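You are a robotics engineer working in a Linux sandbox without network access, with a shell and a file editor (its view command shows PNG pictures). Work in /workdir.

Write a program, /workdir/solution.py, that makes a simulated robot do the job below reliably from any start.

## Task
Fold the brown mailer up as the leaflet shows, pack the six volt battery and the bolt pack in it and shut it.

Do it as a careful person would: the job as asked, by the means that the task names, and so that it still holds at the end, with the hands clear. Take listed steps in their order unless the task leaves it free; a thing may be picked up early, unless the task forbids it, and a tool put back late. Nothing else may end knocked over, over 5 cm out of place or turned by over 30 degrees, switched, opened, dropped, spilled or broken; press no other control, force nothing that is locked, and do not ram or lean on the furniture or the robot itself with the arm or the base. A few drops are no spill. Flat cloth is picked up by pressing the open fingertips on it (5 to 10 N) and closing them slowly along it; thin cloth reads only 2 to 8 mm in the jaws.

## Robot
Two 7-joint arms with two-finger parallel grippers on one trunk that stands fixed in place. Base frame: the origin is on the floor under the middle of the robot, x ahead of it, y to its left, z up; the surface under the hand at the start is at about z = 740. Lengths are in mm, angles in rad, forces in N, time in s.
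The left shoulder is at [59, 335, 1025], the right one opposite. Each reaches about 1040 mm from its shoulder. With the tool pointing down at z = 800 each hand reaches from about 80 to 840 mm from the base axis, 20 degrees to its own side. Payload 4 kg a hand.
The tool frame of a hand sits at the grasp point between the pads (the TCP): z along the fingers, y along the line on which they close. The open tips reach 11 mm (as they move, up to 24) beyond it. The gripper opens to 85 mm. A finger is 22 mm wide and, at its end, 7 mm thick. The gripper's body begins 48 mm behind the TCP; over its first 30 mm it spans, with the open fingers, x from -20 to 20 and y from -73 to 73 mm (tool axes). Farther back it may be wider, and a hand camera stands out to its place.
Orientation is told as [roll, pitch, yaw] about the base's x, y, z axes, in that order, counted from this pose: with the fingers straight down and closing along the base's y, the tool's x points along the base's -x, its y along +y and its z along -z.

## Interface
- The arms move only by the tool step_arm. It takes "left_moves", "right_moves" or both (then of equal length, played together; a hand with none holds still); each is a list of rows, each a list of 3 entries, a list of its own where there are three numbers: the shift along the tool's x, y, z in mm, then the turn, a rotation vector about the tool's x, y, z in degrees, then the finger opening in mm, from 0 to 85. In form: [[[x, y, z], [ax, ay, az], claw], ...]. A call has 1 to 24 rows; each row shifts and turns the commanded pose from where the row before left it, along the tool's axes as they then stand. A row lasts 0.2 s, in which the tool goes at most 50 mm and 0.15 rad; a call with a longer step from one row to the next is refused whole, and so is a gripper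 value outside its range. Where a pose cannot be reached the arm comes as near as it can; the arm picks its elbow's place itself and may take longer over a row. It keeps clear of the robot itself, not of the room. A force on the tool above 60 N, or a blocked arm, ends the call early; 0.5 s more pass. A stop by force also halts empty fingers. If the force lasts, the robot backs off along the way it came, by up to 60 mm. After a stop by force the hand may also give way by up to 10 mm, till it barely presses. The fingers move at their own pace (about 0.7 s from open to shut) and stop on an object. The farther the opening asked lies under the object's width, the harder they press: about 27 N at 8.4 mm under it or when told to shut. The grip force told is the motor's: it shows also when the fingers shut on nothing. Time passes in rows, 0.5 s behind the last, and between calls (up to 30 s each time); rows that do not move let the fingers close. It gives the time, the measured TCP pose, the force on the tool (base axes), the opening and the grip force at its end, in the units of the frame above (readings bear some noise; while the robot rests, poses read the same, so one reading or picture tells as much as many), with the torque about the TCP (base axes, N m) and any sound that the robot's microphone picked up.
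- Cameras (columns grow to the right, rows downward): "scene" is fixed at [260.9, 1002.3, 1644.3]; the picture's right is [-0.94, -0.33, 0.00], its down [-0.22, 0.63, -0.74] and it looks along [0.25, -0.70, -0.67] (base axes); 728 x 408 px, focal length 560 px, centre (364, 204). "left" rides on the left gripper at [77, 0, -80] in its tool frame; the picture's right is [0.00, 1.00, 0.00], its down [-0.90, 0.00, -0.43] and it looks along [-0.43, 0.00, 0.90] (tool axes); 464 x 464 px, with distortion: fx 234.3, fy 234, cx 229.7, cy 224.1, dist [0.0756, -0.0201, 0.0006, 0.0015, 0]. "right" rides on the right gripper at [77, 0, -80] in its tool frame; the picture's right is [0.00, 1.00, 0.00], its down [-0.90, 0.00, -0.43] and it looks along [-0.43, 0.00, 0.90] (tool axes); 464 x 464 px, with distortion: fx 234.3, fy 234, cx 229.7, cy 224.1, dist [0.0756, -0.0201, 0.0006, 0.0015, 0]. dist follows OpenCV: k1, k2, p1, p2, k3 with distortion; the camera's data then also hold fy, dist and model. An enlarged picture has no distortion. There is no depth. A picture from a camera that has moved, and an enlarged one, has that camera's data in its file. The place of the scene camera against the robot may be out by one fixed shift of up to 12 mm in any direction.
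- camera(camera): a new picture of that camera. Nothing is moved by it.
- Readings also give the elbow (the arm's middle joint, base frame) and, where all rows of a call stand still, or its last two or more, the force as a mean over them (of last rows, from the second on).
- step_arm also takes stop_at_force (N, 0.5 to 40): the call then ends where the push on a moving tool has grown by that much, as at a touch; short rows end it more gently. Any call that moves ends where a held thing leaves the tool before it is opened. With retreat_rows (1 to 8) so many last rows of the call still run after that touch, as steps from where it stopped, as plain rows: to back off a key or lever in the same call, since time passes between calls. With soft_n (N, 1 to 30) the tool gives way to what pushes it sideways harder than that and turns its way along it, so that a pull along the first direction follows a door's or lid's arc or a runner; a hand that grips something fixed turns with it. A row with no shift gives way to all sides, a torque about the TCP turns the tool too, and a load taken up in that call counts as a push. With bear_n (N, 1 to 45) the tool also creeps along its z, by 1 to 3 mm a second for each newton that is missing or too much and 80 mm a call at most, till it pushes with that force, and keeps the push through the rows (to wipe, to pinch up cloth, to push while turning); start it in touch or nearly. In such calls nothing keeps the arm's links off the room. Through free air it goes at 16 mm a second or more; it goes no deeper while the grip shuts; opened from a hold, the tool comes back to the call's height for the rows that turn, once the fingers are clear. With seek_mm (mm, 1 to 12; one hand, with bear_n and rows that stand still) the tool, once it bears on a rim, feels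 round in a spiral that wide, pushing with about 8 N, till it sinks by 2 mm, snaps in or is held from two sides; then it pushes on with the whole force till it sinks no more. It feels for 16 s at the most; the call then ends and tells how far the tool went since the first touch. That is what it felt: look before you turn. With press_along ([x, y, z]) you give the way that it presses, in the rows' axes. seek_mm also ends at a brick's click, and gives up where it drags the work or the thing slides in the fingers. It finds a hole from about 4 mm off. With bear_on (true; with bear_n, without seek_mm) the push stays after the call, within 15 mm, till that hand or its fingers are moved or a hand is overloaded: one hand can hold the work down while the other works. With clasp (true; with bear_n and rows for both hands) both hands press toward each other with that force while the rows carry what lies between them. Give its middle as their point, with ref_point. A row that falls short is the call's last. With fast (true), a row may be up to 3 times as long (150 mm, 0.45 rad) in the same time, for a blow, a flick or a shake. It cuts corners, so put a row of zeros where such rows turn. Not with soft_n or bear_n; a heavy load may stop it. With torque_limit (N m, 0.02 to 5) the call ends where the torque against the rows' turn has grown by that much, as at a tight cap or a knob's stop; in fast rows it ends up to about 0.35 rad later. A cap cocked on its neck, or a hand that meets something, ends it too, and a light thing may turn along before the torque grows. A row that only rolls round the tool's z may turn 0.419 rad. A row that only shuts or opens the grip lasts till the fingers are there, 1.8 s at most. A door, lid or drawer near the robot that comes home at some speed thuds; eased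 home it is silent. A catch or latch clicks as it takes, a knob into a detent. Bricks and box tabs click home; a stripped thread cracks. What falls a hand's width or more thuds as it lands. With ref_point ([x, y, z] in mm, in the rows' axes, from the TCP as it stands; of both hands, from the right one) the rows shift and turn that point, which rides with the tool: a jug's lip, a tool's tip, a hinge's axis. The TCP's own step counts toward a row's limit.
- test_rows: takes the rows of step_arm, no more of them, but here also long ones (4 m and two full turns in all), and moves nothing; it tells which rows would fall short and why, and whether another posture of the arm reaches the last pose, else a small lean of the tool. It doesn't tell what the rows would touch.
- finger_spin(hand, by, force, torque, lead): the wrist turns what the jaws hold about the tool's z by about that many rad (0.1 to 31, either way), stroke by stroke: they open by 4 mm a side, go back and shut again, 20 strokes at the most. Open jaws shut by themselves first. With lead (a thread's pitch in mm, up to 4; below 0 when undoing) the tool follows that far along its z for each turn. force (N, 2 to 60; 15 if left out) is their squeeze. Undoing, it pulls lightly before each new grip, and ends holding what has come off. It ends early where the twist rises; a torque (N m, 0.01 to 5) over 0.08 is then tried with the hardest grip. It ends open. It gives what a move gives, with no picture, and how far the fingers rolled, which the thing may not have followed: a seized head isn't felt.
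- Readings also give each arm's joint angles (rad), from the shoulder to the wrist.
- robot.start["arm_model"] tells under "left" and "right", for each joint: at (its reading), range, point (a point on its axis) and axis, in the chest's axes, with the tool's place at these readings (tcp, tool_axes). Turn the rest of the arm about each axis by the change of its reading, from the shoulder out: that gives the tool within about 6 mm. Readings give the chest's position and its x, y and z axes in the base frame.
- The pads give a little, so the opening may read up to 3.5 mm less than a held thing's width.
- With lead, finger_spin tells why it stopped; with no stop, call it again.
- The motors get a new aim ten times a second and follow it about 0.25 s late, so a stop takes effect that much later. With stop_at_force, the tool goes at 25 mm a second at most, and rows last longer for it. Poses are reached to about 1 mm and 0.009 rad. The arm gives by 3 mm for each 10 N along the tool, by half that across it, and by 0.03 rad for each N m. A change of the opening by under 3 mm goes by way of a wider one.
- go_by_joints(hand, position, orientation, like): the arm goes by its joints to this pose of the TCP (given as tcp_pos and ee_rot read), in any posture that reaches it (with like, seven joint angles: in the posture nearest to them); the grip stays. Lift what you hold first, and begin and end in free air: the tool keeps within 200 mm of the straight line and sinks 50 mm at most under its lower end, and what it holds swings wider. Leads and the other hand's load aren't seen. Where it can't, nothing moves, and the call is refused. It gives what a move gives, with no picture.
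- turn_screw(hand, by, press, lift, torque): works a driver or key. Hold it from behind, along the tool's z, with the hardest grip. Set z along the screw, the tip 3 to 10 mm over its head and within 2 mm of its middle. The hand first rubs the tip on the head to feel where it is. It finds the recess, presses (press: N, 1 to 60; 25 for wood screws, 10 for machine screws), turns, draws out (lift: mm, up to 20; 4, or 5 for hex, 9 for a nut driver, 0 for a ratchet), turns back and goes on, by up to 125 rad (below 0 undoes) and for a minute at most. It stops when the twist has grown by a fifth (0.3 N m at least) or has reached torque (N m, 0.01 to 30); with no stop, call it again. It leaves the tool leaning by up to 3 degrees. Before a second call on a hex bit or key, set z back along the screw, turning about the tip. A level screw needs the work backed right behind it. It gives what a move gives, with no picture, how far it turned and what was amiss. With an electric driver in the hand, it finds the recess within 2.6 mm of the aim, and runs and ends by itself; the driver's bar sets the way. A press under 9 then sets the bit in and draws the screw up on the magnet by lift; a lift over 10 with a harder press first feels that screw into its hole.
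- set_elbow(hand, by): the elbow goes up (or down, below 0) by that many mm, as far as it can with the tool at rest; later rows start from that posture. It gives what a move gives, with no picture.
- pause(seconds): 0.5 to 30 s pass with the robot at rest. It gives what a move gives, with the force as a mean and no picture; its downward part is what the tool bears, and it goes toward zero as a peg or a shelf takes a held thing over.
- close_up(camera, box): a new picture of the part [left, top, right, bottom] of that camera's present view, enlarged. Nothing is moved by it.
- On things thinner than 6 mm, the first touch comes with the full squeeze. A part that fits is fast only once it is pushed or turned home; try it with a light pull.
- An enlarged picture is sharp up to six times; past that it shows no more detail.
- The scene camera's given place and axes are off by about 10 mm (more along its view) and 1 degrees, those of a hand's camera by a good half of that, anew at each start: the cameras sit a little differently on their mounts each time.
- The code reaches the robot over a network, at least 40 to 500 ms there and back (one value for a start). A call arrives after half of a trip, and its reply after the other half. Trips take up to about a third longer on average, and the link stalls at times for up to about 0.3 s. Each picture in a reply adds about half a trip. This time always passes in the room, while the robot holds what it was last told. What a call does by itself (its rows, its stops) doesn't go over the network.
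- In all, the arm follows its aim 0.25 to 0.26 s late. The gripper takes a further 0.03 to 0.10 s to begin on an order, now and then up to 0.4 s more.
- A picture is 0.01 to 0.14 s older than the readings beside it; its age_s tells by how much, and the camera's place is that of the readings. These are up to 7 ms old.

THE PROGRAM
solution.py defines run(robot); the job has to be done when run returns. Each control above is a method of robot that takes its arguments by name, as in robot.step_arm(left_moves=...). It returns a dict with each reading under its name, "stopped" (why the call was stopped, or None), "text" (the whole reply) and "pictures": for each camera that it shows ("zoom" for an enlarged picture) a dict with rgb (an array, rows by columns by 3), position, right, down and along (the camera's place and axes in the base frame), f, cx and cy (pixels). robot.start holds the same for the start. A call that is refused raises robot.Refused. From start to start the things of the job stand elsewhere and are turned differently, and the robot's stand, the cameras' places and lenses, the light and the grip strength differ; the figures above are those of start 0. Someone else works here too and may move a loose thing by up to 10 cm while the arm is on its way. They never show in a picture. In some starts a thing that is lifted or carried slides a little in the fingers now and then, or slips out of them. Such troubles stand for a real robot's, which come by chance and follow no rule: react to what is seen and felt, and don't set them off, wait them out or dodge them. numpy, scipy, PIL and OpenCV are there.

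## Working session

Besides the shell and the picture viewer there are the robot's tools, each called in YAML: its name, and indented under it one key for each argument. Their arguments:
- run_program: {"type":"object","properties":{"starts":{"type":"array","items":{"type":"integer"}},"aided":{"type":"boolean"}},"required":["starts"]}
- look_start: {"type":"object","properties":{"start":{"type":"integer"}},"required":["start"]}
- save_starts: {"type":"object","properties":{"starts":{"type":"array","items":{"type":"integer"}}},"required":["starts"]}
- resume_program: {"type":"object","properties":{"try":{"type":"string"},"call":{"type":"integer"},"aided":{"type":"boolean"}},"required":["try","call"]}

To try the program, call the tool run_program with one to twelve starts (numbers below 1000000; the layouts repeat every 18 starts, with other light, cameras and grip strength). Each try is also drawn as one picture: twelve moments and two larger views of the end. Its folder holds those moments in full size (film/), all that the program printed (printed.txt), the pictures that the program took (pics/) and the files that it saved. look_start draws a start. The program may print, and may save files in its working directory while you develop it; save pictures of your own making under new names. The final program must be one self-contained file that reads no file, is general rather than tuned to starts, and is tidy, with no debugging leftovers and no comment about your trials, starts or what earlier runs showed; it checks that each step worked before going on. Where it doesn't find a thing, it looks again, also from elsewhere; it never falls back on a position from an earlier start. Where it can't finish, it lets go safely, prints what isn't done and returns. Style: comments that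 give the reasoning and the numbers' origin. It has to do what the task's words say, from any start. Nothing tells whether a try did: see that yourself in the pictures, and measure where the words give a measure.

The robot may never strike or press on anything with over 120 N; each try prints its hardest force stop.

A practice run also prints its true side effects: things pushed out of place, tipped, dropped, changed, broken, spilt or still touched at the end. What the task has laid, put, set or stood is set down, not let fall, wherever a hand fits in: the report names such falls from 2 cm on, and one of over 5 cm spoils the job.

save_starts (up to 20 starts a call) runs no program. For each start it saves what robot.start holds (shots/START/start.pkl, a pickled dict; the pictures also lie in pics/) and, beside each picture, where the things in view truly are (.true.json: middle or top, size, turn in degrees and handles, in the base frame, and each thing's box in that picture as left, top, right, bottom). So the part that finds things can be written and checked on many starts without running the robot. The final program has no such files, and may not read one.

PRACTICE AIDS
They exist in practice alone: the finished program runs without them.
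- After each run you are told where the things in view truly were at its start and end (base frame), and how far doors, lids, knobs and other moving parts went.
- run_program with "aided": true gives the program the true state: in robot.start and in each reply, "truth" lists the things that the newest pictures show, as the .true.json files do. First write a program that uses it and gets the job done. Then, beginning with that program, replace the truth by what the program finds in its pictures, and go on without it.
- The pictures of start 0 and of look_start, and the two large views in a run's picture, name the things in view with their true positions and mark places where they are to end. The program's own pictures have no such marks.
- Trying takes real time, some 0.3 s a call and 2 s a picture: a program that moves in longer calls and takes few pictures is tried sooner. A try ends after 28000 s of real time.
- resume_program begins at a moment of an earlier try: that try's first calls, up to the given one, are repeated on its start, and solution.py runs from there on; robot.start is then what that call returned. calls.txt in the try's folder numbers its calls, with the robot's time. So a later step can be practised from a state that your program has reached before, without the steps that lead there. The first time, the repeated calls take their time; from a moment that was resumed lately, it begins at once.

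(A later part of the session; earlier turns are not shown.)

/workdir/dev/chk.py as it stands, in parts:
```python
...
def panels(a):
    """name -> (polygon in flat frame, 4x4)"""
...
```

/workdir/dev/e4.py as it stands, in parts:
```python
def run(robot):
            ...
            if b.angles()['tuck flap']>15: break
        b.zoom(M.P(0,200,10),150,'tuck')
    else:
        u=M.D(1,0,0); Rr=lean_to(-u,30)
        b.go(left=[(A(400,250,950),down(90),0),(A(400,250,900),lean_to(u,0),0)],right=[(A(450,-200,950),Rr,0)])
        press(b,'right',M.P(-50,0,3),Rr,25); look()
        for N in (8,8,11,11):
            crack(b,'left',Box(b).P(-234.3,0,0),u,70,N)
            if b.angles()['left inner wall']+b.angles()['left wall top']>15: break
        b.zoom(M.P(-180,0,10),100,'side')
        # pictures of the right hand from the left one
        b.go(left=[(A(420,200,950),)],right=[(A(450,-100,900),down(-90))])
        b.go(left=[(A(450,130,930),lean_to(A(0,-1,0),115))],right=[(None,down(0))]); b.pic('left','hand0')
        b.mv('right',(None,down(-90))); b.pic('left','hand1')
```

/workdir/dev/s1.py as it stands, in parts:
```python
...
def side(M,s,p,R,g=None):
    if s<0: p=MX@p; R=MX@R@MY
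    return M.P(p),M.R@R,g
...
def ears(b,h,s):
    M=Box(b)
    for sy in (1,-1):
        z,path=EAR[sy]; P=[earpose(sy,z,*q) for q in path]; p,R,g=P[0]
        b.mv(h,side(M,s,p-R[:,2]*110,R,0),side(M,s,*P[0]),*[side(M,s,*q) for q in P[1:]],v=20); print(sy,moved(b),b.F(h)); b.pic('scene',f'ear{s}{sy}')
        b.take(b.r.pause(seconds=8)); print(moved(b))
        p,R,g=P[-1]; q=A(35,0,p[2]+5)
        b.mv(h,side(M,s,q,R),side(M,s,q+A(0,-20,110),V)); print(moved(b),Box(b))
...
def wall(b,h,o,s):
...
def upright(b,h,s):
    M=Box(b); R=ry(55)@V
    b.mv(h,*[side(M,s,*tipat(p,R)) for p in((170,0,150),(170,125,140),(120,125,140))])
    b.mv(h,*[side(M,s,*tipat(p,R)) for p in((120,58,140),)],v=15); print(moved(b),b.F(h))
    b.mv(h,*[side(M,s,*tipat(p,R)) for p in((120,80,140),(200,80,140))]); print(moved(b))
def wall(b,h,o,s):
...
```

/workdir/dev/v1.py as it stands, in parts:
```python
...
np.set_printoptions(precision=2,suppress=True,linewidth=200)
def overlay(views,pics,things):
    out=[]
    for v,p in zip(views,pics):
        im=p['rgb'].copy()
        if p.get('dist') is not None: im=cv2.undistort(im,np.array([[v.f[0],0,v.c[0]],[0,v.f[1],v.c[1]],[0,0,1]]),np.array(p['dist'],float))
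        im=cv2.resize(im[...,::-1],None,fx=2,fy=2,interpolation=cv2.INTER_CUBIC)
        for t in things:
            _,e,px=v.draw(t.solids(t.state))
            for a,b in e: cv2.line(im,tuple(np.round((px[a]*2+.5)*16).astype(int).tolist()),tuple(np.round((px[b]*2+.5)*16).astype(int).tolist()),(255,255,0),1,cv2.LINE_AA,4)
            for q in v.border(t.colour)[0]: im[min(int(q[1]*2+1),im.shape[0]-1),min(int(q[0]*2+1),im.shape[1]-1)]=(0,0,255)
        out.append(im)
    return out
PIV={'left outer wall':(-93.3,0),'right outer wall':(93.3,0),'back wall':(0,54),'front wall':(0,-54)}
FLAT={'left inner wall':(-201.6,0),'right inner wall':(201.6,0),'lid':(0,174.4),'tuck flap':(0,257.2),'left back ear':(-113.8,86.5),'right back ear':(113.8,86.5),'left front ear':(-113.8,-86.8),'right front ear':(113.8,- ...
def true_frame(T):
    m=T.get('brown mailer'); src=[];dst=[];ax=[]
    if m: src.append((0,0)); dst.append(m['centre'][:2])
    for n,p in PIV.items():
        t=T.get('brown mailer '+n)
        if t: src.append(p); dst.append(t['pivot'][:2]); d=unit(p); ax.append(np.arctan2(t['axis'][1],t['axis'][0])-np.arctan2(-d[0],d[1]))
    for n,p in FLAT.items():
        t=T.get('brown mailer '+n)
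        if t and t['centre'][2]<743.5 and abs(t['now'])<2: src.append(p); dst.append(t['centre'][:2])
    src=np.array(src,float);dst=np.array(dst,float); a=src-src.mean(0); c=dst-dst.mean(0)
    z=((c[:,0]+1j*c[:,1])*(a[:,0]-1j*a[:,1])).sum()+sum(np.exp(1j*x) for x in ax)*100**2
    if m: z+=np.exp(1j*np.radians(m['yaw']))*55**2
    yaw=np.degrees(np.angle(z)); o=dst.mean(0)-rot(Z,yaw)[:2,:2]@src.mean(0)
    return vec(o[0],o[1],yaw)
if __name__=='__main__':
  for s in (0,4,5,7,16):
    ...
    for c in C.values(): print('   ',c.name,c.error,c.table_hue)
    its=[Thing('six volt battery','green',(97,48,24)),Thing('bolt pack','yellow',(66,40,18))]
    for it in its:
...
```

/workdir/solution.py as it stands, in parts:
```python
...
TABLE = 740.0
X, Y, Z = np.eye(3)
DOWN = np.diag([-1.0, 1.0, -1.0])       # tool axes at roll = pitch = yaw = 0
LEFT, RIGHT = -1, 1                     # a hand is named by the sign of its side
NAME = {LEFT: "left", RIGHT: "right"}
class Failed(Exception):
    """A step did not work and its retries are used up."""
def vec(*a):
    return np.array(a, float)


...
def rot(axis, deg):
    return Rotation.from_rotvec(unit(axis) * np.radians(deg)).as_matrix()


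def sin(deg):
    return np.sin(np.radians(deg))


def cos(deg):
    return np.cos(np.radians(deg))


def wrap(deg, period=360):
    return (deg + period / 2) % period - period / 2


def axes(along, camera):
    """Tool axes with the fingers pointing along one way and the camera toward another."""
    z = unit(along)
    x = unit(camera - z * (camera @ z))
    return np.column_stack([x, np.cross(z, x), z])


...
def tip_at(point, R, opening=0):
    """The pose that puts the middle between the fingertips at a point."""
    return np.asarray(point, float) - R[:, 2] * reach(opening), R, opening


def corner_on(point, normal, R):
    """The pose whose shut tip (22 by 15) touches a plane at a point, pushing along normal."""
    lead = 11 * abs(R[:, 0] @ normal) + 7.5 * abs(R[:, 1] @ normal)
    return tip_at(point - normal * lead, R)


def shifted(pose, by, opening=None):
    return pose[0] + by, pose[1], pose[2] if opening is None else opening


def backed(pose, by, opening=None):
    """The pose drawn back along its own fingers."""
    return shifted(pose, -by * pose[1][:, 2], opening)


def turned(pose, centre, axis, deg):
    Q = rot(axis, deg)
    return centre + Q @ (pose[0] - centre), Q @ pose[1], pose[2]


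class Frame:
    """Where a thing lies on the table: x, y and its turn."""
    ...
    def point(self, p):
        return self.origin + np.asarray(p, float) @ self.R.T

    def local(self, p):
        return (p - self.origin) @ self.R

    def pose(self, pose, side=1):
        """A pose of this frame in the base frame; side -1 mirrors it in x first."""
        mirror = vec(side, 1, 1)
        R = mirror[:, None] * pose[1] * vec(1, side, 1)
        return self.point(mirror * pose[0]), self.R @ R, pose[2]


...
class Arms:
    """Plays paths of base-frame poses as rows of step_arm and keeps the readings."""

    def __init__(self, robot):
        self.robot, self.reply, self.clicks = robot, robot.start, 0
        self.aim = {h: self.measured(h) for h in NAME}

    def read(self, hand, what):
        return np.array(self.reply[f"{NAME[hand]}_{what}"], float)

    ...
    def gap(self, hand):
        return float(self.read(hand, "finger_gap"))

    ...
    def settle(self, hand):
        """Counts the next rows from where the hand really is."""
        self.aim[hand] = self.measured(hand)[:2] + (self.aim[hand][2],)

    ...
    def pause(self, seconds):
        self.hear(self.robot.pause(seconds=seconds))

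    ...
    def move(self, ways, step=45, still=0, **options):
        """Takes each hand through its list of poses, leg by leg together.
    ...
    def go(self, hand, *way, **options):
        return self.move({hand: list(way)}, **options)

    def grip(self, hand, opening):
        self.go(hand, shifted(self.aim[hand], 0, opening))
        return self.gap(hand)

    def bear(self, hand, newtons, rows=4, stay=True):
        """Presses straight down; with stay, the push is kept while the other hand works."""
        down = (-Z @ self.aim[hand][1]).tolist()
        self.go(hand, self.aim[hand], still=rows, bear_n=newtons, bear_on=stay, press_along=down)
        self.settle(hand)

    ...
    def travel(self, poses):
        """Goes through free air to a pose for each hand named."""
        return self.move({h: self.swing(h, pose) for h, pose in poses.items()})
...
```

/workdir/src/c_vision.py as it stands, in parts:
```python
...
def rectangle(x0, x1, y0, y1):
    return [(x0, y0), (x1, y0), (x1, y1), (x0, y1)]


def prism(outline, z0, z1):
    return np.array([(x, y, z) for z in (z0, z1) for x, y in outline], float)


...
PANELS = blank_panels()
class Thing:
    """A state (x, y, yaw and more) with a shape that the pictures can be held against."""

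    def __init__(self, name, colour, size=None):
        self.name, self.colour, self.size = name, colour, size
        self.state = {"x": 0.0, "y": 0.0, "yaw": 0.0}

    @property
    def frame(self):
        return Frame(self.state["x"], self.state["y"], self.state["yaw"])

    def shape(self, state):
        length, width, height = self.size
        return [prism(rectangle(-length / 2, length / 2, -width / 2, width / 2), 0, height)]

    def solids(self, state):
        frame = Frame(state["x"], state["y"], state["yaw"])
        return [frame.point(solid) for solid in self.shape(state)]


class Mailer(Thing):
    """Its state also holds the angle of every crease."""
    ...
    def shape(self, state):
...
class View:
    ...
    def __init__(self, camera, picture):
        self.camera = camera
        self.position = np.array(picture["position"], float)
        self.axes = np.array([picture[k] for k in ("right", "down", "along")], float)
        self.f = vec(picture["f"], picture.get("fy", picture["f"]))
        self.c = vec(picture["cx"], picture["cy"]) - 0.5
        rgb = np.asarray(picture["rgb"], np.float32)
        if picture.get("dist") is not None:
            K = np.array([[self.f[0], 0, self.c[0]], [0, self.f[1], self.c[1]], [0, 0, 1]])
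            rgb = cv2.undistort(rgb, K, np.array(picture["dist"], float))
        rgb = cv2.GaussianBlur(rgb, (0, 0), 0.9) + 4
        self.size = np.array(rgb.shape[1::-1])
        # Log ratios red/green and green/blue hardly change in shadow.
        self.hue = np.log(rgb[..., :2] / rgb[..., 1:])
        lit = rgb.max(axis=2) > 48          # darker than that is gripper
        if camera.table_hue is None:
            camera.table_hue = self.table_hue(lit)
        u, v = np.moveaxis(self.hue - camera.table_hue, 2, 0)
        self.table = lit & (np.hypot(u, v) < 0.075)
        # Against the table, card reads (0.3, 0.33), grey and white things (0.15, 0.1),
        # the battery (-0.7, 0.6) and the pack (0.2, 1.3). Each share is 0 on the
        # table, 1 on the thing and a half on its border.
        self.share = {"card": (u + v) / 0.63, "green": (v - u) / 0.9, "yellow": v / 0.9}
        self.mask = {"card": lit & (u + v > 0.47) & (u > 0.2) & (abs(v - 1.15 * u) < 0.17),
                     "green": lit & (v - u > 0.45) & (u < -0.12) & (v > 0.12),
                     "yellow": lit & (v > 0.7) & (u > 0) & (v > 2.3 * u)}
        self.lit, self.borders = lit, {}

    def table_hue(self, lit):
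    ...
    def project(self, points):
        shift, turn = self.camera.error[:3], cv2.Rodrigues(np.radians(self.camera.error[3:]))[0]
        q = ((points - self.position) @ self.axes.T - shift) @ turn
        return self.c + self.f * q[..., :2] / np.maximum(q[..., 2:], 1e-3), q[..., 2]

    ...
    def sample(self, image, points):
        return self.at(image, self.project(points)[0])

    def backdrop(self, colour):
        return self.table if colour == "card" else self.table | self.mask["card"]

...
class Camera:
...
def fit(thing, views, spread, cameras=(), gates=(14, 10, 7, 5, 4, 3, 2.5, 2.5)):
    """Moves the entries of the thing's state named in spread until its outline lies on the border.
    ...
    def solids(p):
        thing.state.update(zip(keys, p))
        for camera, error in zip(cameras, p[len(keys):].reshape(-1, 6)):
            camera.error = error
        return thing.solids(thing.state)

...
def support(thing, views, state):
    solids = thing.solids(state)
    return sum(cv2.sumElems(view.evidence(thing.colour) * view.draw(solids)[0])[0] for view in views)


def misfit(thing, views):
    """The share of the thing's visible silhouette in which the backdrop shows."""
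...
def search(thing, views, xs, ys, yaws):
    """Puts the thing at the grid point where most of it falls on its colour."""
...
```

```bash
cd /workdir; python3 - <<'E'
import re
s=open('src/c_vision.py').read()
s=s.replace('''        self.lit, self.borders = lit, {}
''','''        self.backdrop = {colour: self.table | self.mask["card"] & (colour != "card") for colour in self.mask}
        # 1 where the colour is, -1 where it can't be, 0 where something may hide it.
        self.evidence = {colour: np.float32(mask) - self.backdrop[colour] for colour, mask in self.mask.items()}
        self.borders = {}
''')
s=re.sub(r'    def backdrop\(self.*?(?=    def border)','',s,flags=re.S)
s=re.sub(r'\.(backdrop|evidence)\(([\w.]+)\)',r'.\1[\2]',s)
open('src/c_vision.py','w').write(s)
E
cat > src/d_job.py <<'E'


# ----------------------------------------------------------------------------
# Poses of a hand in the mailer's frame, written for its right end (x > 0).
# ----------------------------------------------------------------------------

UPRIGHT = axes(-Z, -Y)                  # closes along the box, camera toward the front wall
ACROSS = axes(-Z, X)                    # closes across the box, camera outward
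FROM_SIDE = rot(Y, 55) @ UPRIGHT        # as flat as the knuckles allow over the table
WATCH = tip_at((235, -40, 230), UPRIGHT, 60)


def leaning(way, lean):
    """Fingers pointing down and along a level way, the camera on top."""
    return axes(way * sin(lean) - Z * cos(lean), way * cos(lean) + Z * sin(lean))


def behind_wall(crease, way, angle, radius, R):
    """Shut fingers on the outer face of a wall that has risen by an angle toward a way."""
    along, normal = Z * sin(angle) - way * cos(angle), way * sin(angle) + Z * cos(angle)
    corners = [R[:, 0] * 11 * i + R[:, 1] * 7.5 * j for i in (-1, 1) for j in (-1, 1)]
    lead = max(corners, key=lambda corner: corner @ normal)
    if R[:, 2] @ normal > 0.95:         # lying flat, the outermost corner must stay on the wall
        out = max(corner @ along for corner in corners)
    else:
        out = lead @ along
    return tip_at(crease + along * (radius - out) - normal * (1.5 + lead @ normal), R)


def behind_flap(crease, turn, angle, radius, R):
    """Shut fingers on the outer face of a flap that swings inward about an upright crease."""
    along, normal = vec(cos(angle), -turn * sin(angle), 0), vec(-sin(angle), -turn * cos(angle), 0)
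    return corner_on(crease + along * radius - normal * 1.5, normal, R)


def behind_inner_wall(angle, radius):
    """Shut fingers on the inner wall, tipped inward from the top of the raised side."""
    along, normal = vec(-sin(angle), 0, cos(angle)), vec(-cos(angle), 0, -sin(angle))
    return corner_on(vec(91, 0, 70) + along * radius - normal * 4, normal, rot(Y, 55 - angle / 4) @ UPRIGHT)


def astride_side(angle):
    """Open fingers with one tip on the outer wall and one on the tipped inner wall."""
    slide = (angle - 60) / 10
    inner = vec(90, 0, 70) + vec(-sin(angle), 0, cos(angle)) * (40 + slide) + vec(cos(angle), 0, sin(angle)) * 4.5
    outer = vec(95.5, 0, 35 - slide)
    span = inner - outer
    R = rot(Y, np.degrees(np.arctan2(span[2], -span[0]))) @ UPRIGHT
    return tip_at((inner + outer) / 2, R, min(np.linalg.norm(span), 85))


def on_lid(lid, along, above=0.0):
    """A point of the lid; at 0 degrees it stands upright over the back wall."""
    return vec(0, 54, 69.5) + rot(X, lid) @ vec(0, above, along)


def on_tuck(lid, tuck, along, above=0.0):
    return on_lid(lid, 105) + rot(X, lid + tuck) @ vec(0, above, along)


def tuck_pinch(lid, tuck, opening=0):
    """The tuck flap held by its end, from the side."""
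    return tip_at(on_tuck(lid, tuck, 35) + 58 * X, rot(X, lid + tuck) @ axes(-X, -Z), opening)


def astride_lid(lid, tuck, slack=0):
    """Open fingers with one tip on the lid and one on the tuck flap."""
    a, b = on_lid(lid, 60, 1.5), on_tuck(lid, tuck, 38, 1.5)
    R = rot(X, np.degrees(np.arctan2(a[2] - b[2], a[1] - b[1]))) @ ACROSS
    return tip_at((a + b) / 2 - 10 * X, R, np.linalg.norm(a - b) + slack)


# Angle of the flap, and how the hand leans outward and to the front there so that
# its knuckles clear the other panels. Back ears are pushed lower than front ears.
EAR_WAYS = {"back ear": (1, 20, [(-45, 55, -10), (-20, 55, -5), (0, 55, 0), (20, 55, 5), (40, 55, 10),
                                 (60, 50, 20), (80, 42, 27), (100, 32, 30), (120, 22, 30), (140, 12, 30),
                                 (155, 5, 30), (168, 5, 30)]),
            "front ear": (-1, 32, [(-45, 15, 10), (-20, 15, 10), (0, 15, 10), (30, 20, 5), (60, 20, 0),
                                   (90, 20, 0), (120, 15, -5), (140, 10, -8), (152, 5, -10), (162, 5, -10)])}
# The same for a wing, and where its crease is: the lid gives way backward under the push.
WING_WAY = [(-30, 55, -8, 58), (-10, 55, -4, 54), (10, 55, 0, 50), (30, 55, 8, 48), (50, 52, 15, 48),
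            (70, 46, 22, 50), (90, 38, 27, 53), (110, 28, 28, 56), (130, 18, 25, 60), (145, 10, 22, 62),
            (156, 5, 20, 62)]


# ----------------------------------------------------------------------------
# The job
# ----------------------------------------------------------------------------

class Job(Arms):
    def __init__(self, robot):
        super().__init__(robot)
        # The mounting errors as the robot's description gives them, with room to spare.
        self.cameras = {h: Camera(NAME[h], vec(8, 8, 8, 0.6, 0.6, 0.6)) for h in NAME}
        self.cameras["scene"] = Camera("scene", vec(12, 12, 15, 1.2, 1.2, 1.2))
        self.scene = View(self.cameras["scene"], robot.start["pictures"]["scene"])
        self.mailer = Mailer()
        self.items = {LEFT: Thing("battery", "green", (97, 49, 24)),
                      RIGHT: Thing("bolt pack", "yellow", (66, 40, 18))}

    def at(self, pose, side=1):
        return self.mailer.frame.pose(pose, side)

    def work(self, hand, *way, **options):
        """Takes a hand through poses at its own end of the mailer."""
        return self.go(hand, *[self.at(pose, hand) for pose in way], **options)

    def rise(self, hand, by, opening=None):
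        self.go(hand, shifted(self.aim[hand], by * Z, opening))

    # ---- looking ----

    def hand_view(self, hand):
        name = NAME[hand]
        return View(self.cameras[hand], self.robot.camera(camera=name)["pictures"][name])

    def scene_view(self, points, margin):
        pixels = self.scene.project(points)[0]
        box = np.clip([pixels.min(axis=0) - margin, pixels.max(axis=0) + margin], 0, self.scene.size)
        picture = self.robot.close_up(camera="scene", box=box.astype(int).ravel().tolist())["pictures"]["zoom"]
        return View(self.cameras["scene"], picture)

    def views(self, thing):
        corners = np.vstack(thing.solids(thing.state))
        return [self.hand_view(h) for h in NAME] + [self.scene_view(corners, 20)]

    def look(self, *doubts):
        """Updates the mailer from new pictures. Each doubt is a crease and the angles it may have."""
        mailer, state = self.mailer, self.mailer.state
        spread = dict.fromkeys(PANELS, 3) | {crease: 12 for crease, _ in doubts}
        spread |= {"x": 10, "y": 10, "yaw": 5, "base": 0.01}
        views = self.views(mailer)
        for lost in (False, True):
            if lost:
                near = np.arange(-130, 131, 8)
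                search(mailer, views, state["x"] + near, state["y"] + near, state["yaw"] + np.arange(-48, 49, 6))
            for crease, angles in doubts:
                angles = sorted(angles, key=lambda angle: abs(angle - state[crease]))
                state[crease] = max(angles, key=lambda angle: support(mailer, views, state | {crease: angle}))
            self.unsure = fit(mailer, views, spread)
            if misfit(mailer, views) < 0.03:
                break
        return state

    def survey(self):
        """Finds everything, and with the flat blank as a target the cameras' mounting errors.

        Pictures from opposite sides tell a camera's error from the blank's place."""
        blank = self.mailer
        for attempt in range(3):
            views = []
            for x, y, z, yaw in ((470, 210, 1060, 180), (450, 240, 1090, 90), (450, 260, 1120, 0)):
                self.travel({h: (vec(x, -h * y, z), rot(Z, -h * yaw) @ DOWN, 85) for h in NAME})
                views += [self.hand_view(h) for h in NAME]
            views.append(self.scene_view(prism(rectangle(200, 800, -300, 300), TABLE, TABLE), 0))
            search(blank, views[-3:], range(250, 780, 16), range(-300, 301, 16), range(0, 360, 10))
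            spread = {"x": 30, "y": 30, "yaw": 20}
            fit(blank, views, spread, gates=(24, 16, 12, 10))
            fit(blank, views, spread, list(self.cameras.values()))
            for item in self.items.values():
                search(item, views[-3:], range(180, 800, 10), range(-600, 601, 10), range(0, 180, 30))
                fit(item, views[-3:], spread)
            if max(misfit(blank, [view]) for view in views[:-1]) < 0.03:
                return self.map_table(views)
        raise Failed("the flat mailer was not found")

    def map_table(self, views):
        """Notes the free table, its near edge and the foot of the leaflet's stand."""
        self.cells = np.moveaxis(np.mgrid[100:900:5, -640:640:5, TABLE:TABLE + 1][..., 0], 0, 2)
        free = np.any([view.sample(view.table | np.any(list(view.mask.values()), axis=0), self.cells)
                       for view in views], axis=0)
        # Closing takes out the dark rims and labels of the things themselves.
        self.free = cv2.morphologyEx(np.uint8(free), cv2.MORPH_CLOSE, np.ones((3, 3), np.uint8)) > 0
        for item in self.items.values():
            self.free |= np.linalg.norm(self.cells - item.frame.origin, axis=2) < 60
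        x, middle = self.cells[:, 0, 0], self.free[:, abs(self.cells[0, :, 1]) < 300].mean(axis=1)
        self.near_edge = x[np.argmax(middle > 0.8)]
        self.far_edge = x[np.argmax((middle < 0.85) & (x > self.near_edge + 300) | (x == x[-1]))]

    # ---- the two things to pack ----

    def grasp_pose(self, hand, lean):
        """Across the item's width, the tips 6 over the table and so clear of the flat card."""
        frame = self.items[hand].frame
        yaw = -hand * ((-hand * frame.yaw + 25) % 180 - 25)
        return tip_at(frame.origin + 6 * Z, rot(Z, yaw) @ rot(Y, -lean) @ DOWN, self.items[hand].size[1])

    def find(self, hand):
        """Looks for the hand's item round its last place, then over the whole table."""
        item, near = self.items[hand], np.arange(-120, 121, 8)
        xs, ys = item.state["x"] + near, item.state["y"] + near
        views = [self.hand_view(hand)]
        for high in ((450, 300), (450, 120), None):
            search(item, views, xs, ys, range(0, 180, 20))
            unsure = fit(item, views, {"x": 20, "y": 20, "yaw": 20})
            if misfit(item, views) < 0.1 and max(unsure.values()) < 4:
                return
            if high:
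                self.rise(hand, max(0, 1020 - self.aim[hand][0][2]))
                self.travel({hand: (vec(high[0], -hand * high[1], 1100), DOWN, 85)})
                views = self.views(item)
                xs, ys = range(180, 800, 10), range(-600, 601, 10)
        raise Failed(f"the {item.name} was not found")

    def holds(self, hand):
        return abs(self.gap(hand) - self.items[hand].size[1]) < 7

    def pick(self, hand, lean):
        item = self.items[hand]
        for attempt in range(8):
            hover = backed(self.grasp_pose(hand, lean), 55, 85)
            self.travel({hand: shifted(hover, 70 * Z)})
            self.go(hand, hover)
            self.find(hand)
            grasp = self.grasp_pose(hand, lean)
            if np.linalg.norm(backed(grasp, 55)[0] - self.aim[hand][0]) > 15:
                continue
            self.travel({hand: backed(grasp, 38, item.size[1] + 28)})
            if not self.go(hand, backed(grasp, 0, item.size[1] + 28), stop_at_force=8):
                self.grip(hand, 0)
                if self.holds(hand):
                    return
                self.grip(hand, 85)
            self.rise(hand, 60)
        raise Failed(f"the {item.name} could not be gripped")

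    def parking_place(self, hand):
        """The nearest free spot beyond the 251 that the blank sweeps as it turns."""
        room = cv2.distanceTransform(np.uint8(self.free), cv2.DIST_L2, 5) * 5
        spots = self.cells[(room > 75) & (-hand * self.cells[..., 1] > 420) & (self.cells[..., 0] < 620)]
        spots = spots[np.linalg.norm(spots - self.mailer.frame.point(44 * Y), axis=1) > 325]
        if not len(spots):
            raise Failed(f"no room to put the {self.items[hand].name} aside")
        return spots[np.linalg.norm(spots - self.items[hand].frame.origin, axis=1).argmin()]

    def make_room(self):
        """Puts both items aside, carried just over the card."""
        for hand, item in self.items.items():
            for attempt in range(5):
                spot = self.parking_place(hand)
                if np.linalg.norm(spot - item.frame.origin) < 30:
                    break
                self.pick(hand, 0)
                self.rise(hand, 10)
                down = tip_at(spot + 6 * Z, DOWN, item.size[1])
                self.travel({hand: shifted(down, 10 * Z, 0)})
                self.go(hand, shifted(down, -Z, 0), stop_at_force=3)
                self.grip(hand, 85)
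                self.rise(hand, 90)
                item.state.update(x=spot[0], y=spot[1])
                self.find(hand)
            else:
                raise Failed(f"the {item.name} could not be put aside")

    # ---- front and back wall ----

    def stand_by(self, *hands):
        for hand in hands:
            self.rise(hand, max(0, 900 - self.aim[hand][0][2]))
        self.travel({h: (vec(self.mailer.state["x"] - 30, -h * 290, 1030), DOWN, 85) for h in hands})

    def press(self, hand, pose, newtons, stay=True):
        """Comes down on the card at a pose that just touches it, and bears on it."""
        self.go(hand, shifted(pose, 25 * Z), shifted(pose, 2 * Z))
        self.bear(hand, newtons, rows=7, stay=stay)

    def lay_blank_across(self):
        """Slides the blank under two fingertips until its front wall points to the left.

        Then each hand meets one long wall from its own side. It turns about the
        middle of its enclosing circle, 44 behind the middle of the base."""
        goal = Frame(min(480, self.far_edge - 270), 44, 180)
        for attempt in range(6):
            self.stand_by(LEFT, RIGHT)
            self.look()
            frame = self.mailer.frame
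            turn = wrap(goal.yaw - frame.yaw)
            start, end = frame.point((0, 44, 3)), goal.point((0, 44, 3))
            if abs(turn) < 7 and np.linalg.norm(end - start) < 20:
                return
            touch = tip_at(start, rot(Z, max(0, -turn)) @ DOWN, 72)
            self.travel({LEFT: shifted(touch, 90 * Z)})
            self.press(LEFT, touch, 12, stay=False)
            there = shifted(self.aim[LEFT], end - start)
            way = [turned(there, end, Z, a) for a in np.linspace(0, turn, int(abs(turn) / 7.9) + 2)]
            self.go(LEFT, *way, step=20, bear_n=12)
            self.settle(LEFT)
            self.rise(LEFT, 40)
            self.mailer.state.update(zip(("x", "y", "yaw"), goal.xyt))
        raise Failed("the blank could not be turned")

    def lift_front_edge(self, newtons):
        """Lifts the front wall by friction: a fingertip pushes on its 3 mm edge and rises on its arc."""
        R = leaning(Y, 0)
        beside = self.at(tip_at((20, -138, 3), R))          # x = 20 is next to the thumb notch
        self.go(LEFT, shifted(beside, 27 * Z), beside)
        self.go(LEFT, shifted(beside, -8 * Z), step=4, stop_at_force=2)
        start, way = shifted(self.aim[LEFT], -0.6 * Z), self.mailer.frame.R @ Y
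        path = [shifted(start, way * d) for d in (0, 3, 6, 6, 6, 6, 6, 6)]
        path += [shifted(start, way * (6 + 68 * (1 - cos(a))) + Z * 68 * sin(a)) for a in (2, *range(5, 51, 5))]
        self.go(LEFT, *path, bear_n=newtons, press_along=X.tolist())
        self.settle(LEFT)
        self.go(LEFT, *[shifted(self.aim[LEFT], 3 * Z - way * d) for d in (10, 45)])

    def fold_front(self):
        """Card springs back by some 60 degrees, so a wall is bent to 153 to rest upright."""
        holder = corner_on(vec(0, 30, 3), -Z, leaning(-Y, 30))
        R = leaning(Y, 35)
        self.travel({LEFT: self.at(tip_at((20, -170, 110), leaning(Y, 0))), RIGHT: self.at(shifted(holder, 110 * Z))})
        self.look()
        self.press(RIGHT, self.at(holder), 30)
        for newtons in (10, 10, 13, 13, 10, 16, 8, 13):
            self.lift_front_edge(newtons)
            if self.look(("front", range(0, 50, 4)))["front"] > 14:
                break
        else:
            raise Failed("the front wall could not be lifted")
        crease = vec(20, -54, 1.5)
        way = [behind_wall(crease, Y, 16, 85, R)] + [behind_wall(crease, Y, a, 57, R) for a in (*range(16, 150, 8), 153)]
        self.go(LEFT, *map(self.at, way))
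        self.pause(6)
        self.go(LEFT, *[self.at(behind_wall(crease, Y, a, 57, R)) for a in range(140, 60, -10)])
        self.move({h: [shifted(self.aim[h], 90 * Z)] for h in NAME})
        if self.look(("front", range(0, 120, 5)))["front"] < 65:
            raise Failed("the front wall does not stay up")

    def fold_back(self):
        """Tips the blank up by its front wall so that the other hand gets under the lid."""
        pinch = axes(-Z, -X)
        under = leaning(-Y, 85)
        self.travel({LEFT: self.at(tip_at((0, -57, 115), pinch, 45)), RIGHT: self.at(tip_at((-45, 320, 130), under))})
        self.move({LEFT: [self.at(tip_at((0, -55, 33), pinch, 45))], RIGHT: [self.at(tip_at((-45, 320, 70), under))]})
        self.grip(LEFT, 0)
        held = self.mailer.frame.local(self.aim[LEFT][0]), pinch, 0

        def tipped(angle, lift):
            return self.at(shifted(turned(held, -55 * Y, X, angle), lift * Z))

        self.go(LEFT, *[tipped(a, 1.2 * a) for a in np.linspace(7.25, 58, 8)], still=2)
        self.go(RIGHT, self.at(tip_at((-45, 200, 70), under)))
        self.go(LEFT, tipped(50, 20), tipped(35, 1))
        self.grip(LEFT, 45)
        # The far inner wall is the only flat card that the folding lid never sweeps.
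        self.go(LEFT, backed(self.aim[LEFT], 60),
                *[self.at(tip_at(p, pinch, 72)) for p in ((-60, -90, 130), (-202, 0, 130), (-202, 0, 40))])
        self.press(LEFT, self.at(tip_at((-202, 0, 3), pinch, 72)), 35)
        self.mailer.state["back"] = 28
        self.look(("back", range(0, 50, 4)))
        crease = vec(-60, 54, 1.5)
        way = [(35, 165, 85), (50, 150, 85), (65, 120, 80), (80, 90, 75), (90, 57, 70)]
        way += [(a, 57, 65) for a in (105, 120, 130, 140, 147, 153, 158)]
        self.go(RIGHT, *[self.at(behind_wall(crease, -Y, a, r, leaning(-Y, lean))) for a, r, lean in way], step=25)
        self.pause(25)
        self.go(RIGHT, *[self.at(behind_wall(crease, -Y, a, 57, leaning(-Y, 70))) for a in range(140, 69, -10)])
        self.go(RIGHT, shifted(self.aim[RIGHT], self.mailer.frame.R @ vec(0, 100, 30)))
        self.rise(LEFT, 150)
        self.travel({RIGHT: self.at(tip_at((-20, 300, 230), axes(-Z, X), 60))})
        if self.look(("back", range(0, 120, 5)))["back"] < 70:
            raise Failed("the back wall does not stay up")

    # ---- ears and sides ----

    def hold_front(self, hand):
        """Pinches the front wall near the hand's own end, leaning out of the other's way."""
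        R = rot(Y, 20) @ ACROSS
        self.travel({hand: self.at(tip_at((85, -62, 150), R, 50), hand)})
        self.look()
        self.work(hand, tip_at((60, -62, 100), R, 50), tip_at((55, -58, 36), R, 50), tip_at((55, -54, 36), R, 50))
        self.grip(hand, 0)

    def let_go(self, hand, opening=40):
        self.grip(hand, opening)
        self.settle(hand)
        self.go(hand, backed(self.aim[hand], 100))

    def watch(self, hand):
        self.travel({hand: self.at(WATCH, hand)})

    def face_front(self):
        """Turns the front wall to the robot, so that each hand has one end of the box."""
        self.hold_front(LEFT)
        frame, held = self.mailer.frame, self.aim[LEFT]
        goal = Frame(min(470, self.far_edge - 240), 0, -90)
        turn, shift = wrap(goal.yaw - frame.yaw), goal.origin - frame.origin
        way = [shifted(turned(held, frame.origin, Z, turn * t), shift * t + Z) for t in np.linspace(0, 1, 14)]
        self.go(LEFT, *way, shifted(way[-1], -Z), step=25)
        self.mailer.state.update(zip(("x", "y", "yaw"), goal.xyt))
        self.watch(RIGHT)
        self.look()

    def fold_ears(self, hand):
        for name, (turn, z, leans) in EAR_WAYS.items():
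            way = [behind_flap(vec(90, 54 * turn, z), turn, angle, 35, rot(X, front) @ rot(Y, out) @ UPRIGHT)
                   for angle, out, front in leans]
            self.work(hand, backed(way[0], 110))
            self.work(hand, *way, step=20)
            self.pause(8)
            middle = vec(35, 0, way[-1][0][2] + 5)
            self.work(hand, (middle, way[-1][1], 0), (middle + vec(0, -20, 110), UPRIGHT, 0))
            self.mailer.state[name, hand] = 92
        self.watch(hand)
        self.look(*[((name, hand), range(0, 130, 10)) for name in EAR_WAYS])

    def fold_all_ears(self):
        self.fold_ears(RIGHT)
        self.let_go(LEFT, 50)
        self.watch(LEFT)
        self.hold_front(RIGHT)
        self.fold_ears(LEFT)

    def steps(self):
        return [("finding the things", self.survey),
                ("making room", self.make_room),
                ("laying the blank ready", self.lay_blank_across),
                ("folding the front wall", self.fold_front),
                ("folding the back wall", self.fold_back),
                ("turning the mailer", self.face_front),
                ("folding the ears", self.fold_all_ears)]
E
cat > dev/hooks.py <<'E'


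# ======== development hooks (never part of the final program) ========
import pickle, os, sys, time, traceback
np.set_printoptions(precision=1, suppress=True, linewidth=250)
_src = open('/workdir/dev/v1.py').read()
exec(_src[_src.index('def overlay'):_src.index("if __name__")])
_LOG = open('log.txt', 'w', buffering=1)
_S = {'n': 0, 'truth': {}, 'live': {}, 't': 0, 'looks': 0}
def log(*a): print(f"[{_S['n']} {_S['t']:.0f}s]", *a, file=_LOG)
class Proxy:
    def __init__(s, r): s.r = r; s.start = r.start; s.Refused = r.Refused
    def __getattr__(s, k):
        f = getattr(s.r, k)
        def g(**kw):
            r = f(**kw); _S['n'] += 1; _S['t'] = r.get('time', _S['t'])
            if r.get('pictures'):
                t = {x['name']: x for x in r.get('truth') or []}; _S['live'].update(t); _S['truth'].update(t)
            if r.get('stopped'): log('STOP', sys._getframe(2).f_code.co_name, sys._getframe(3).f_code.co_name, r['stopped'][:150])
            for l in r['text'].splitlines():
                if l.startswith('heard'): log(l)
            if k == 'step_arm' and VERBOSE:
                log('   ', *[f"{h[0]} F{np.array(r[h+'_ft_force'])} g{r[h+'_finger_gap']}" for h in ('left', 'right') if h + '_moves' in kw])
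            return r
        return g
def short(k): return {'front': 'F', 'back': 'B'}.get(k, k) if isinstance(k, str) else 'lr'[k[1] > 0] + {'front ear': 'fe', 'back ear': 'be', 'wing': 'w', 'outer': 'o', 'top': 't', 'inner': 'i'}[k[0]]
def tname(k): return 'brown mailer ' + ({'front': 'front wall', 'back': 'back wall', 'lid': 'lid', 'tuck': 'tuck flap', 'base': '-'}[k] if isinstance(k, str) else NAME[k[1]] + ' ' + {'wing': 'lid wing', 'outer': 'outer wall', 'top': 'wall top', 'inner': 'inner wall'}.get(k[0], k[0]))
def report(j, tag):
    T = _S['live']; st = j.mailer.state; o = f"{tag} {j.mailer.frame.xyt}"
    if any('mailer' in k for k in T):
        try: o += f" err{wrap(j.mailer.frame.xyt - true_frame(T))} tilt{T.get('brown mailer', {}).get('tilt')}"
        except Exception: pass
    for k in PANELS:
        t = T.get(tname(k), {}).get('now')
        if abs(st[k]) > 3 or abs(t or 0) > 3: o += f" {short(k)}={st[k]:.0f}" + (f"/{t:.0f}" if t is not None else '')
    log(o)
_View = View
class View(_View):
    def __init__(s, c, p): super().__init__(c, p); s.pic = p
_views = Job.views
def views(j, thing): j.dbg = _views(j, thing); return j.dbg
Job.views = views
def save_overlay(j, name, things):
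    ims = [cv2.resize(i, (i.shape[1] * 640 // i.shape[0], 640), interpolation=cv2.INTER_AREA) for i in overlay(j.dbg, [v.pic for v in j.dbg], things)]
    cv2.imwrite(f'{name}.jpg', np.hstack(ims))
_look = Job.look
def look(j, *a, **k):
    _S['live'] = {}; before = dict(j.mailer.state); t0 = time.process_time()
    r = _look(j, *a, **k)
    report(j, f"look {sys._getframe(1).f_code.co_name} mf{misfit(j.mailer, j.dbg):.3f} u{max(j.unsure['x'], j.unsure['y']):.1f} c{time.process_time() - t0:.1f}")
    save_overlay(j, f"look{_S['n']:03d}", [j.mailer])
    return r
Job.look = look
_find = Job.find
def find(j, h, *a, **k):
    _S['live'] = {}; r = _find(j, h, *a, **k); it = j.items[h]; t = _S['live'].get({LEFT: 'six volt battery', RIGHT: 'bolt pack'}[h])
    log('find', it.name, it.frame.xyt, t and wrap(it.frame.xyt - vec(*t['centre'][:2], t['yaw']), 180)); return r
Job.find = find
def run(robot):
    p = Proxy(robot)
    if RESUME:
        j = Job.__new__(Job); d, S = pickle.load(open(RESUME, 'rb')); _S.update(S); j.__dict__.update(revive(d)); j.robot = p; first = S['stage']
    else: j = Job(p); first = 0
    for i, (name, step) in enumerate(j.steps()):
        if not first <= i < LAST: continue
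        _S['stage'] = i; pickle.dump((freeze(j), _S), open(f'stage{i}.pkl', 'wb')); log(f'=== {i} {name}')
        try: step()
        except Exception as e:
            log('FAILED', name, repr(e), '' if isinstance(e, Failed) else traceback.format_exc()); print('FAILED', name, repr(e)); return
        if i == 0:
            report(j, 'survey'); log('edges', j.near_edge, j.far_edge, *[c.error for c in j.cameras.values()]); cv2.imwrite('free.png', j.free.astype('u1') * 255)
    _S['stage'] = i + 1 if LAST > i else LAST; pickle.dump((freeze(j), _S), open(f"stage{_S['stage']}.pkl", 'wb')); log('=== end', _S['stage']); print('done')
def freeze(j):
    d = {k: v for k, v in j.__dict__.items() if k not in ('robot', 'dbg', 'scene', 'cameras', 'mailer', 'items')}
    d['reply'] = {k: v for k, v in j.reply.items() if k != 'pictures'}
    d['_'] = (j.scene.pic, {k: c.__dict__ for k, c in j.cameras.items()}, j.mailer.state, {h: i.__dict__ for h, i in j.items.items()})
    return d
def revive(d):
    pic, cams, st, its = d.pop('_')
    def mk(cls, v): o = cls.__new__(cls); o.__dict__.update(v); return o
    d['cameras'] = {k: mk(Camera, v) for k, v in cams.items()}; d['scene'] = View(d['cameras']['scene'], pic)
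    d['mailer'] = Mailer(); d['mailer'].state.update(st); d['items'] = {h: mk(Thing, v) for h, v in its.items()}
    return d
E
cat > dev/mk.sh <<'E'
#!/bin/bash
# usage: mk.sh LAST [run_dir stage] ; V=1 for verbose
cd /workdir; R=None; [ -n "$2" ] && R="'/workdir/runs/$2/stage$3.pkl'" && grep -E "=== (end )?$3( |$)" runs/$2/log.txt
(cat src/[a-d]_*.py dev/hooks.py; echo "RESUME=$R; LAST=${1:-99}; VERBOSE=${V:-0}"; [ -n "$X" ] && cat $X) > solution.py; python3 -m py_compile solution.py
E
chmod +x dev/mk.sh; dev/mk.sh 4; python3 -m pyflakes solution.py 2>/dev/null | head
```

```text
(no output)
```

run_program:
  starts: [4,5,16]
  aided: true

```text
start 4: the program ran to its end; ended at 161 s after 106 calls; force stops 0; side effects: none; picture: runs/034_start4/film.png
truly, at the start (base frame, mm): brown mailer middle [511.0, -87.0, 741.0], turned 104.0 degrees; six volt battery middle [596.0, 203.0, 752.0], turned 3.0 degrees; brown mailer inside top [508.0, -88.0, 743.0], turned 104.0 degrees; bolt pack middle [591.0, -408.0, 749.0], turned 173.0 degrees; brown mailer left inner wall middle [560.0, -282.0, 741.0], turned to 0.0 degrees (shut 90.0, open 0.0); brown mailer left wall top middle [551.0, -247.0, 741.0], turned to 0.0 degrees (shut 90.0, open 0.0); brown mailer left outer wall middle [542.0, -210.0, 741.0], turned to -0.0 degrees (shut 90.0, open 0.0); brown mailer right inner wall middle [463.0, 109.0, 741.0], turned to 0.0 degrees (shut 90.0, open 0.0); brown mailer right wall top middle [472.0, 74.0, 741.0], turned to 0.0 degrees (shut 90.0, open 0.0); brown mailer left back ear middle [455.0, -218.0, 741.0], turned to 0.0 degrees (shut 90.0, open 0.0); brown mailer right outer wall middle [481.0, 37.0, 741.0], turned to -0.0 degrees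 (shut 90.0, open 0.0); brown mailer right back ear middle [400.0, 3.0, 741.0], turned to 0.0 degrees (shut 90.0, open 0.0); brown mailer left front ear middle [623.0, -176.0, 741.0], turned to -0.0 degrees (shut 90.0, open 0.0); brown mailer right front ear middle [568.0, 45.0, 741.0], turned to -0.0 degrees (shut 90.0, open 0.0); brown mailer left lid wing middle [368.0, -232.0, 741.0], turned to 0.0 degrees (shut 90.0, open 0.0); brown mailer right lid wing middle [317.0, -24.0, 741.0], turned to 0.0 degrees (shut 90.0, open 0.0)
truly, at the end (base frame, mm): brown mailer middle [511.0, 0.0, 742.0], turned 100.0 degrees; six volt battery middle [597.0, 427.0, 752.0], turned 0.0 degrees; brown mailer inside top [507.0, -1.0, 743.0], turned 100.0 degrees; bolt pack middle [591.0, -408.0, 749.0], turned 173.0 degrees; brown mailer back wall middle [424.0, -15.0, 741.0], turned to 0.0 degrees (shut 90.0, open 0.0); brown mailer right back ear middle [407.0, 97.0, 742.0], turned to 0.5 degrees (shut 90.0, open 0.0); brown mailer lid middle [339.0, -30.0, 742.0], turned to 0.0 degrees (shut 90.0, open 0.0); brown mailer left back ear middle [445.0, -127.0, 742.0], turned to 0.7 degrees (shut 90.0, open 0.0); brown mailer right outer wall middle [490.0, 125.0, 742.0], turned to 0.0 degrees (shut 90.0, open 0.0); brown mailer front wall middle [598.0, 15.0, 742.0], turned to 0.1 degrees (shut 90.0, open 0.0); brown mailer left outer wall middle [533.0, -126.0, 742.0], turned to 0.0 degrees (shut 90.0, open 0.0); brown mailer right lid wing middle [321.0, 76.0, 742.0], turned to 0.3 degrees (shut 90.0, open 0.0); brown mailer left lid wing middle [358.0, -136.0, 742.0], turned to 0.4 degrees (shut 90.0, open 0.0); brown mailer right wall top middle [483.0, 162.0, 742.0],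 turned to -0.0 degrees (shut 90.0, open 0.0); brown mailer right front ear middle [577.0, 127.0, 742.0], turned to 0.2 degrees (shut 90.0, open 0.0); brown mailer left wall top middle [539.0, -163.0, 742.0], turned to 0.0 degrees (shut 90.0, open 0.0)
truly, parts that move: brown mailer left inner wall turns from 90 (shut) to 0 (open) degrees: 0 at the start, 0 to 0 on the way, -0 at the end; brown mailer left wall top turns from 90 (shut) to 0 (open) degrees: 0 at the start, 0 to 0 on the way, 0 at the end; brown mailer left outer wall turns from 90 (shut) to 0 (open) degrees: -0 at the start, -0 to 0.1 on the way, 0 at the end; brown mailer right inner wall turns from 90 (shut) to 0 (open) degrees: 0 at the start, 0 to 0 on the way, -0 at the end; brown mailer right wall top turns from 90 (shut) to 0 (open) degrees: 0 at the start, -0.1 to 0 on the way, -0 at the end; brown mailer left back ear turns from 90 (shut) to 0 (open) degrees: 0 at the start, 0 to 0.7 on the way, 0.7 at the end; brown mailer right outer wall turns from 90 (shut) to 0 (open) degrees: -0 at the start, -0 to 0.1 on the way, 0 at the end; brown mailer right back ear turns from 90 (shut) to 0 (open) degrees: 0 at the start, 0 to 0.5 on the way, 0.5 at the end
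FAILED laying the blank ready Failed('the blank could not be turned')

start 5: the program ran to its end; ended at 158 s after 116 calls; force stops 0; side effects: none; picture: runs/034_start5/film.png
truly, at the start (base frame, mm): brown mailer middle [347.0, 9.0, 741.0], turned -78.0 degrees; six volt battery middle [414.0, 269.0, 752.0], turned -146.0 degrees; brown mailer inside top [351.0, 10.0, 743.0], turned -78.0 degrees; bolt pack middle [533.0, -317.0, 749.0], turned 25.0 degrees; brown mailer left lid wing middle [496.0, 149.0, 741.0], turned to 0.0 degrees (shut 90.0, open 0.0); brown mailer left back ear middle [408.0, 138.0, 741.0], turned to 0.0 degrees (shut 90.0, open 0.0); brown mailer lid middle [518.0, 44.0, 741.0], turned to -0.0 degrees (shut 90.0, open 0.0); brown mailer tuck flap middle [599.0, 61.0, 741.0], turned to -0.0 degrees (shut 90.0, open 0.0); brown mailer left wall top middle [313.0, 170.0, 741.0], turned to 0.0 degrees (shut 90.0, open 0.0); brown mailer back wall middle [433.0, 27.0, 741.0], turned to -0.0 degrees (shut 90.0, open 0.0); brown mailer left outer wall middle [321.0, 134.0, 741.0], turned to -0.0 degrees (shut 90.0, open 0.0); brown mailer left inner wall middle [306.0, 206.0, 741.0], turned to 0.0 degrees (shut 90.0, open 0.0); brown mailer right inner wall middle [388.0, -189.0, 741.0], turned to 0.0 degrees (shut 90.0, open 0.0); brown mailer right wall top middle [381.0, -153.0, 741.0], turned to 0.0 degrees (shut 90.0, open 0.0); brown mailer right back ear middle [455.0, -85.0, 741.0], turned to 0.0 degrees (shut 90.0, open 0.0); leaflet middle [764.0, 44.0, 873.0], turned -97.0 degrees
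truly, at the end (base frame, mm): brown mailer middle [341.0, -36.0, 742.0], turned -76.0 degrees; six volt battery middle [416.0, 425.0, 752.0], turned -179.0 degrees; brown mailer inside top [344.0, -36.0, 743.0], turned -76.0 degrees; brown mailer back wall middle [426.0, -16.0, 742.0], turned to 0.0 degrees (shut 90.0, open 0.0); brown mailer left back ear middle [398.0, 94.0, 742.0], turned to 0.2 degrees (shut 90.0, open 0.0); brown mailer lid middle [510.0, 4.0, 742.0], turned to -0.0 degrees (shut 90.0, open 0.0); brown mailer left outer wall middle [311.0, 87.0, 742.0], turned to 0.2 degrees (shut 90.0, open 0.0); brown mailer right back ear middle [451.0, -127.0, 742.0], turned to 0.4 degrees (shut 90.0, open 0.0); brown mailer front wall middle [255.0, -57.0, 742.0], turned to 0.1 degrees (shut 90.0, open 0.0); brown mailer tuck flap middle [591.0, 24.0, 742.0], turned to 0.1 degrees (shut 90.0, open 0.0); brown mailer left lid wing middle [485.0, 108.0, 742.0], turned to 0.2 degrees (shut 90.0, open 0.0); brown mailer right outer wall middle [370.0, -160.0, 742.0], turned to 0.0 degrees (shut 90.0, open 0.0); brown mailer left wall top middle [302.0, 124.0, 742.0], turned to -0.1 degrees (shut 90.0, open 0.0); brown mailer left front ear middle [230.0, 54.0, 742.0], turned to 0.2 degrees (shut 90.0, open 0.0); brown mailer right lid wing middle [535.0, -100.0, 742.0], turned to 0.3 degrees (shut 90.0, open 0.0); brown mailer right wall top middle [379.0, -197.0, 742.0], turned to 0.0 degrees (shut 90.0, open 0.0)
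truly, parts that move: brown mailer left lid wing turns from 90 (shut) to 0 (open) degrees: 0 at the start, 0 to 0.2 on the way, 0.2 at the end; brown mailer left back ear turns from 90 (shut) to 0 (open) degrees: 0 at the start, 0 to 0.6 on the way, 0.2 at the end; brown mailer lid turns from 90 (shut) to 0 (open) degrees: -0 at the start, -0 to -0 on the way, -0 at the end; brown mailer tuck flap turns from 90 (shut) to 0 (open) degrees: -0 at the start, -0 to 0.1 on the way, 0.1 at the end; brown mailer left wall top turns from 90 (shut) to 0 (open) degrees: 0 at the start, -0.1 to 0 on the way, -0.1 at the end; brown mailer back wall turns from 90 (shut) to 0 (open) degrees: -0 at the start, -0 to -0 on the way, 0 at the end; brown mailer left outer wall turns from 90 (shut) to 0 (open) degrees: -0 at the start, -0 to 0.2 on the way, 0.2 at the end; brown mailer left inner wall turns from 90 (shut) to 0 (open) degrees: 0 at the start, 0 to 0 on the way, -0 at the end
done

start 16: the program ran to its end; ended at 156 s after 106 calls; force stops 0; side effects: none; picture: runs/034_start16/film.png
truly, at the start (base frame, mm): brown mailer middle [631.0, -3.0, 741.0], turned 59.0 degrees; six volt battery middle [450.0, 389.0, 752.0], turned -122.0 degrees; brown mailer inside top [627.0, -1.0, 743.0], turned 59.0 degrees; bolt pack middle [654.0, -236.0, 749.0], turned 133.0 degrees; brown mailer right lid wing middle [536.0, 178.0, 741.0], turned to 0.0 degrees (shut 90.0, open 0.0); brown mailer left inner wall middle [528.0, -177.0, 741.0], turned to 0.0 degrees (shut 90.0, open 0.0); brown mailer left wall top middle [546.0, -145.0, 741.0], turned to 0.0 degrees (shut 90.0, open 0.0); brown mailer tuck flap middle [410.0, 128.0, 741.0], turned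 to -0.0 degrees (shut 90.0, open 0.0); brown mailer left outer wall middle [566.0, -113.0, 741.0], turned to -0.0 degrees (shut 90.0, open 0.0); brown mailer lid middle [481.0, 86.0, 741.0], turned to -0.0 degrees (shut 90.0, open 0.0); brown mailer left back ear middle [498.0, -57.0, 741.0], turned to 0.0 degrees (shut 90.0, open 0.0); brown mailer right back ear middle [615.0, 139.0, 741.0], turned to 0.0 degrees (shut 90.0, open 0.0); brown mailer left front ear middle [647.0, -146.0, 741.0], turned to -0.0 degrees (shut 90.0, open 0.0); brown mailer back wall middle [555.0, 42.0, 741.0], turned to -0.0 degrees (shut 90.0, open 0.0); brown mailer left lid wing middle [426.0, -6.0, 741.0], turned to 0.0 degrees (shut 90.0, open 0.0); brown mailer right wall top middle [715.0, 138.0, 741.0], turned to 0.0 degrees (shut 90.0, open 0.0)
truly, at the end (base frame, mm): brown mailer middle [551.0, -22.0, 742.0], turned 64.0 degrees; six volt battery middle [450.0, 426.0, 752.0], turned -180.0 degrees; brown mailer inside top [547.0, -20.0, 743.0], turned 64.0 degrees; bolt pack middle [615.0, -424.0, 749.0], turned -180.0 degrees; brown mailer back wall middle [472.0, 17.0, 741.0], turned to -0.0 degrees (shut 90.0, open 0.0); brown mailer left back ear middle [423.0, -86.0, 742.0], turned to 1.0 degrees (shut 90.0, open 0.0); brown mailer lid middle [394.0, 55.0, 742.0], turned to 0.1 degrees (shut 90.0, open 0.0); brown mailer right back ear middle [523.0, 119.0, 742.0], turned to 0.9 degrees (shut 90.0, open 0.0); brown mailer left outer wall middle [495.0, -136.0, 742.0], turned to 0.2 degrees (shut 90.0, open 0.0); brown mailer left lid wing middle [347.0, -42.0, 742.0], turned to 0.7 degrees (shut 90.0, open 0.0); brown mailer right outer wall middle [607.0, 93.0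, 742.0], turned to 0.0 degrees (shut 90.0, open 0.0); brown mailer right lid wing middle [441.0, 151.0, 742.0], turned to 0.6 degrees (shut 90.0, open 0.0); brown mailer front wall middle [630.0, -60.0, 742.0], turned to 0.2 degrees (shut 90.0, open 0.0); brown mailer left wall top middle [479.0, -170.0, 742.0], turned to 0.0 degrees (shut 90.0, open 0.0); brown mailer left front ear middle [579.0, -162.0, 742.0], turned to 0.1 degrees (shut 90.0, open 0.0); brown mailer tuck flap middle [320.0, 91.0, 742.0], turned to 0.0 degrees (shut 90.0, open 0.0)
truly, parts that move: brown mailer right lid wing turns from 90 (shut) to 0 (open) degrees: 0 at the start, 0 to 0.6 on the way, 0.6 at the end; brown mailer left inner wall turns from 90 (shut) to 0 (open) degrees: 0 at the start, -0.1 to 0 on the way, -0 at the end; brown mailer left wall top turns from 90 (shut) to 0 (open) degrees: 0 at the start, 0 to 0 on the way, 0 at the end; brown mailer tuck flap turns from 90 (shut) to 0 (open) degrees: -0 at the start, -0 to -0 on the way, 0 at the end; brown mailer left outer wall turns from 90 (shut) to 0 (open) degrees: -0 at the start, -0 to 0.2 on the way, 0.2 at the end; brown mailer lid turns from 90 (shut) to 0 (open) degrees: -0 at the start, -0 to 0.1 on the way, 0.1 at the end; brown mailer left back ear turns from 90 (shut) to 0 (open) degrees: 0 at the start, 0 to 1.1 on the way, 1 at the end; brown mailer right back ear turns from 90 (shut) to 0 (open) degrees: 0 at the start, 0 to 1 on the way, 0.9 at the end
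FAILED laying the blank ready Failed('the blank could not be turned')
```

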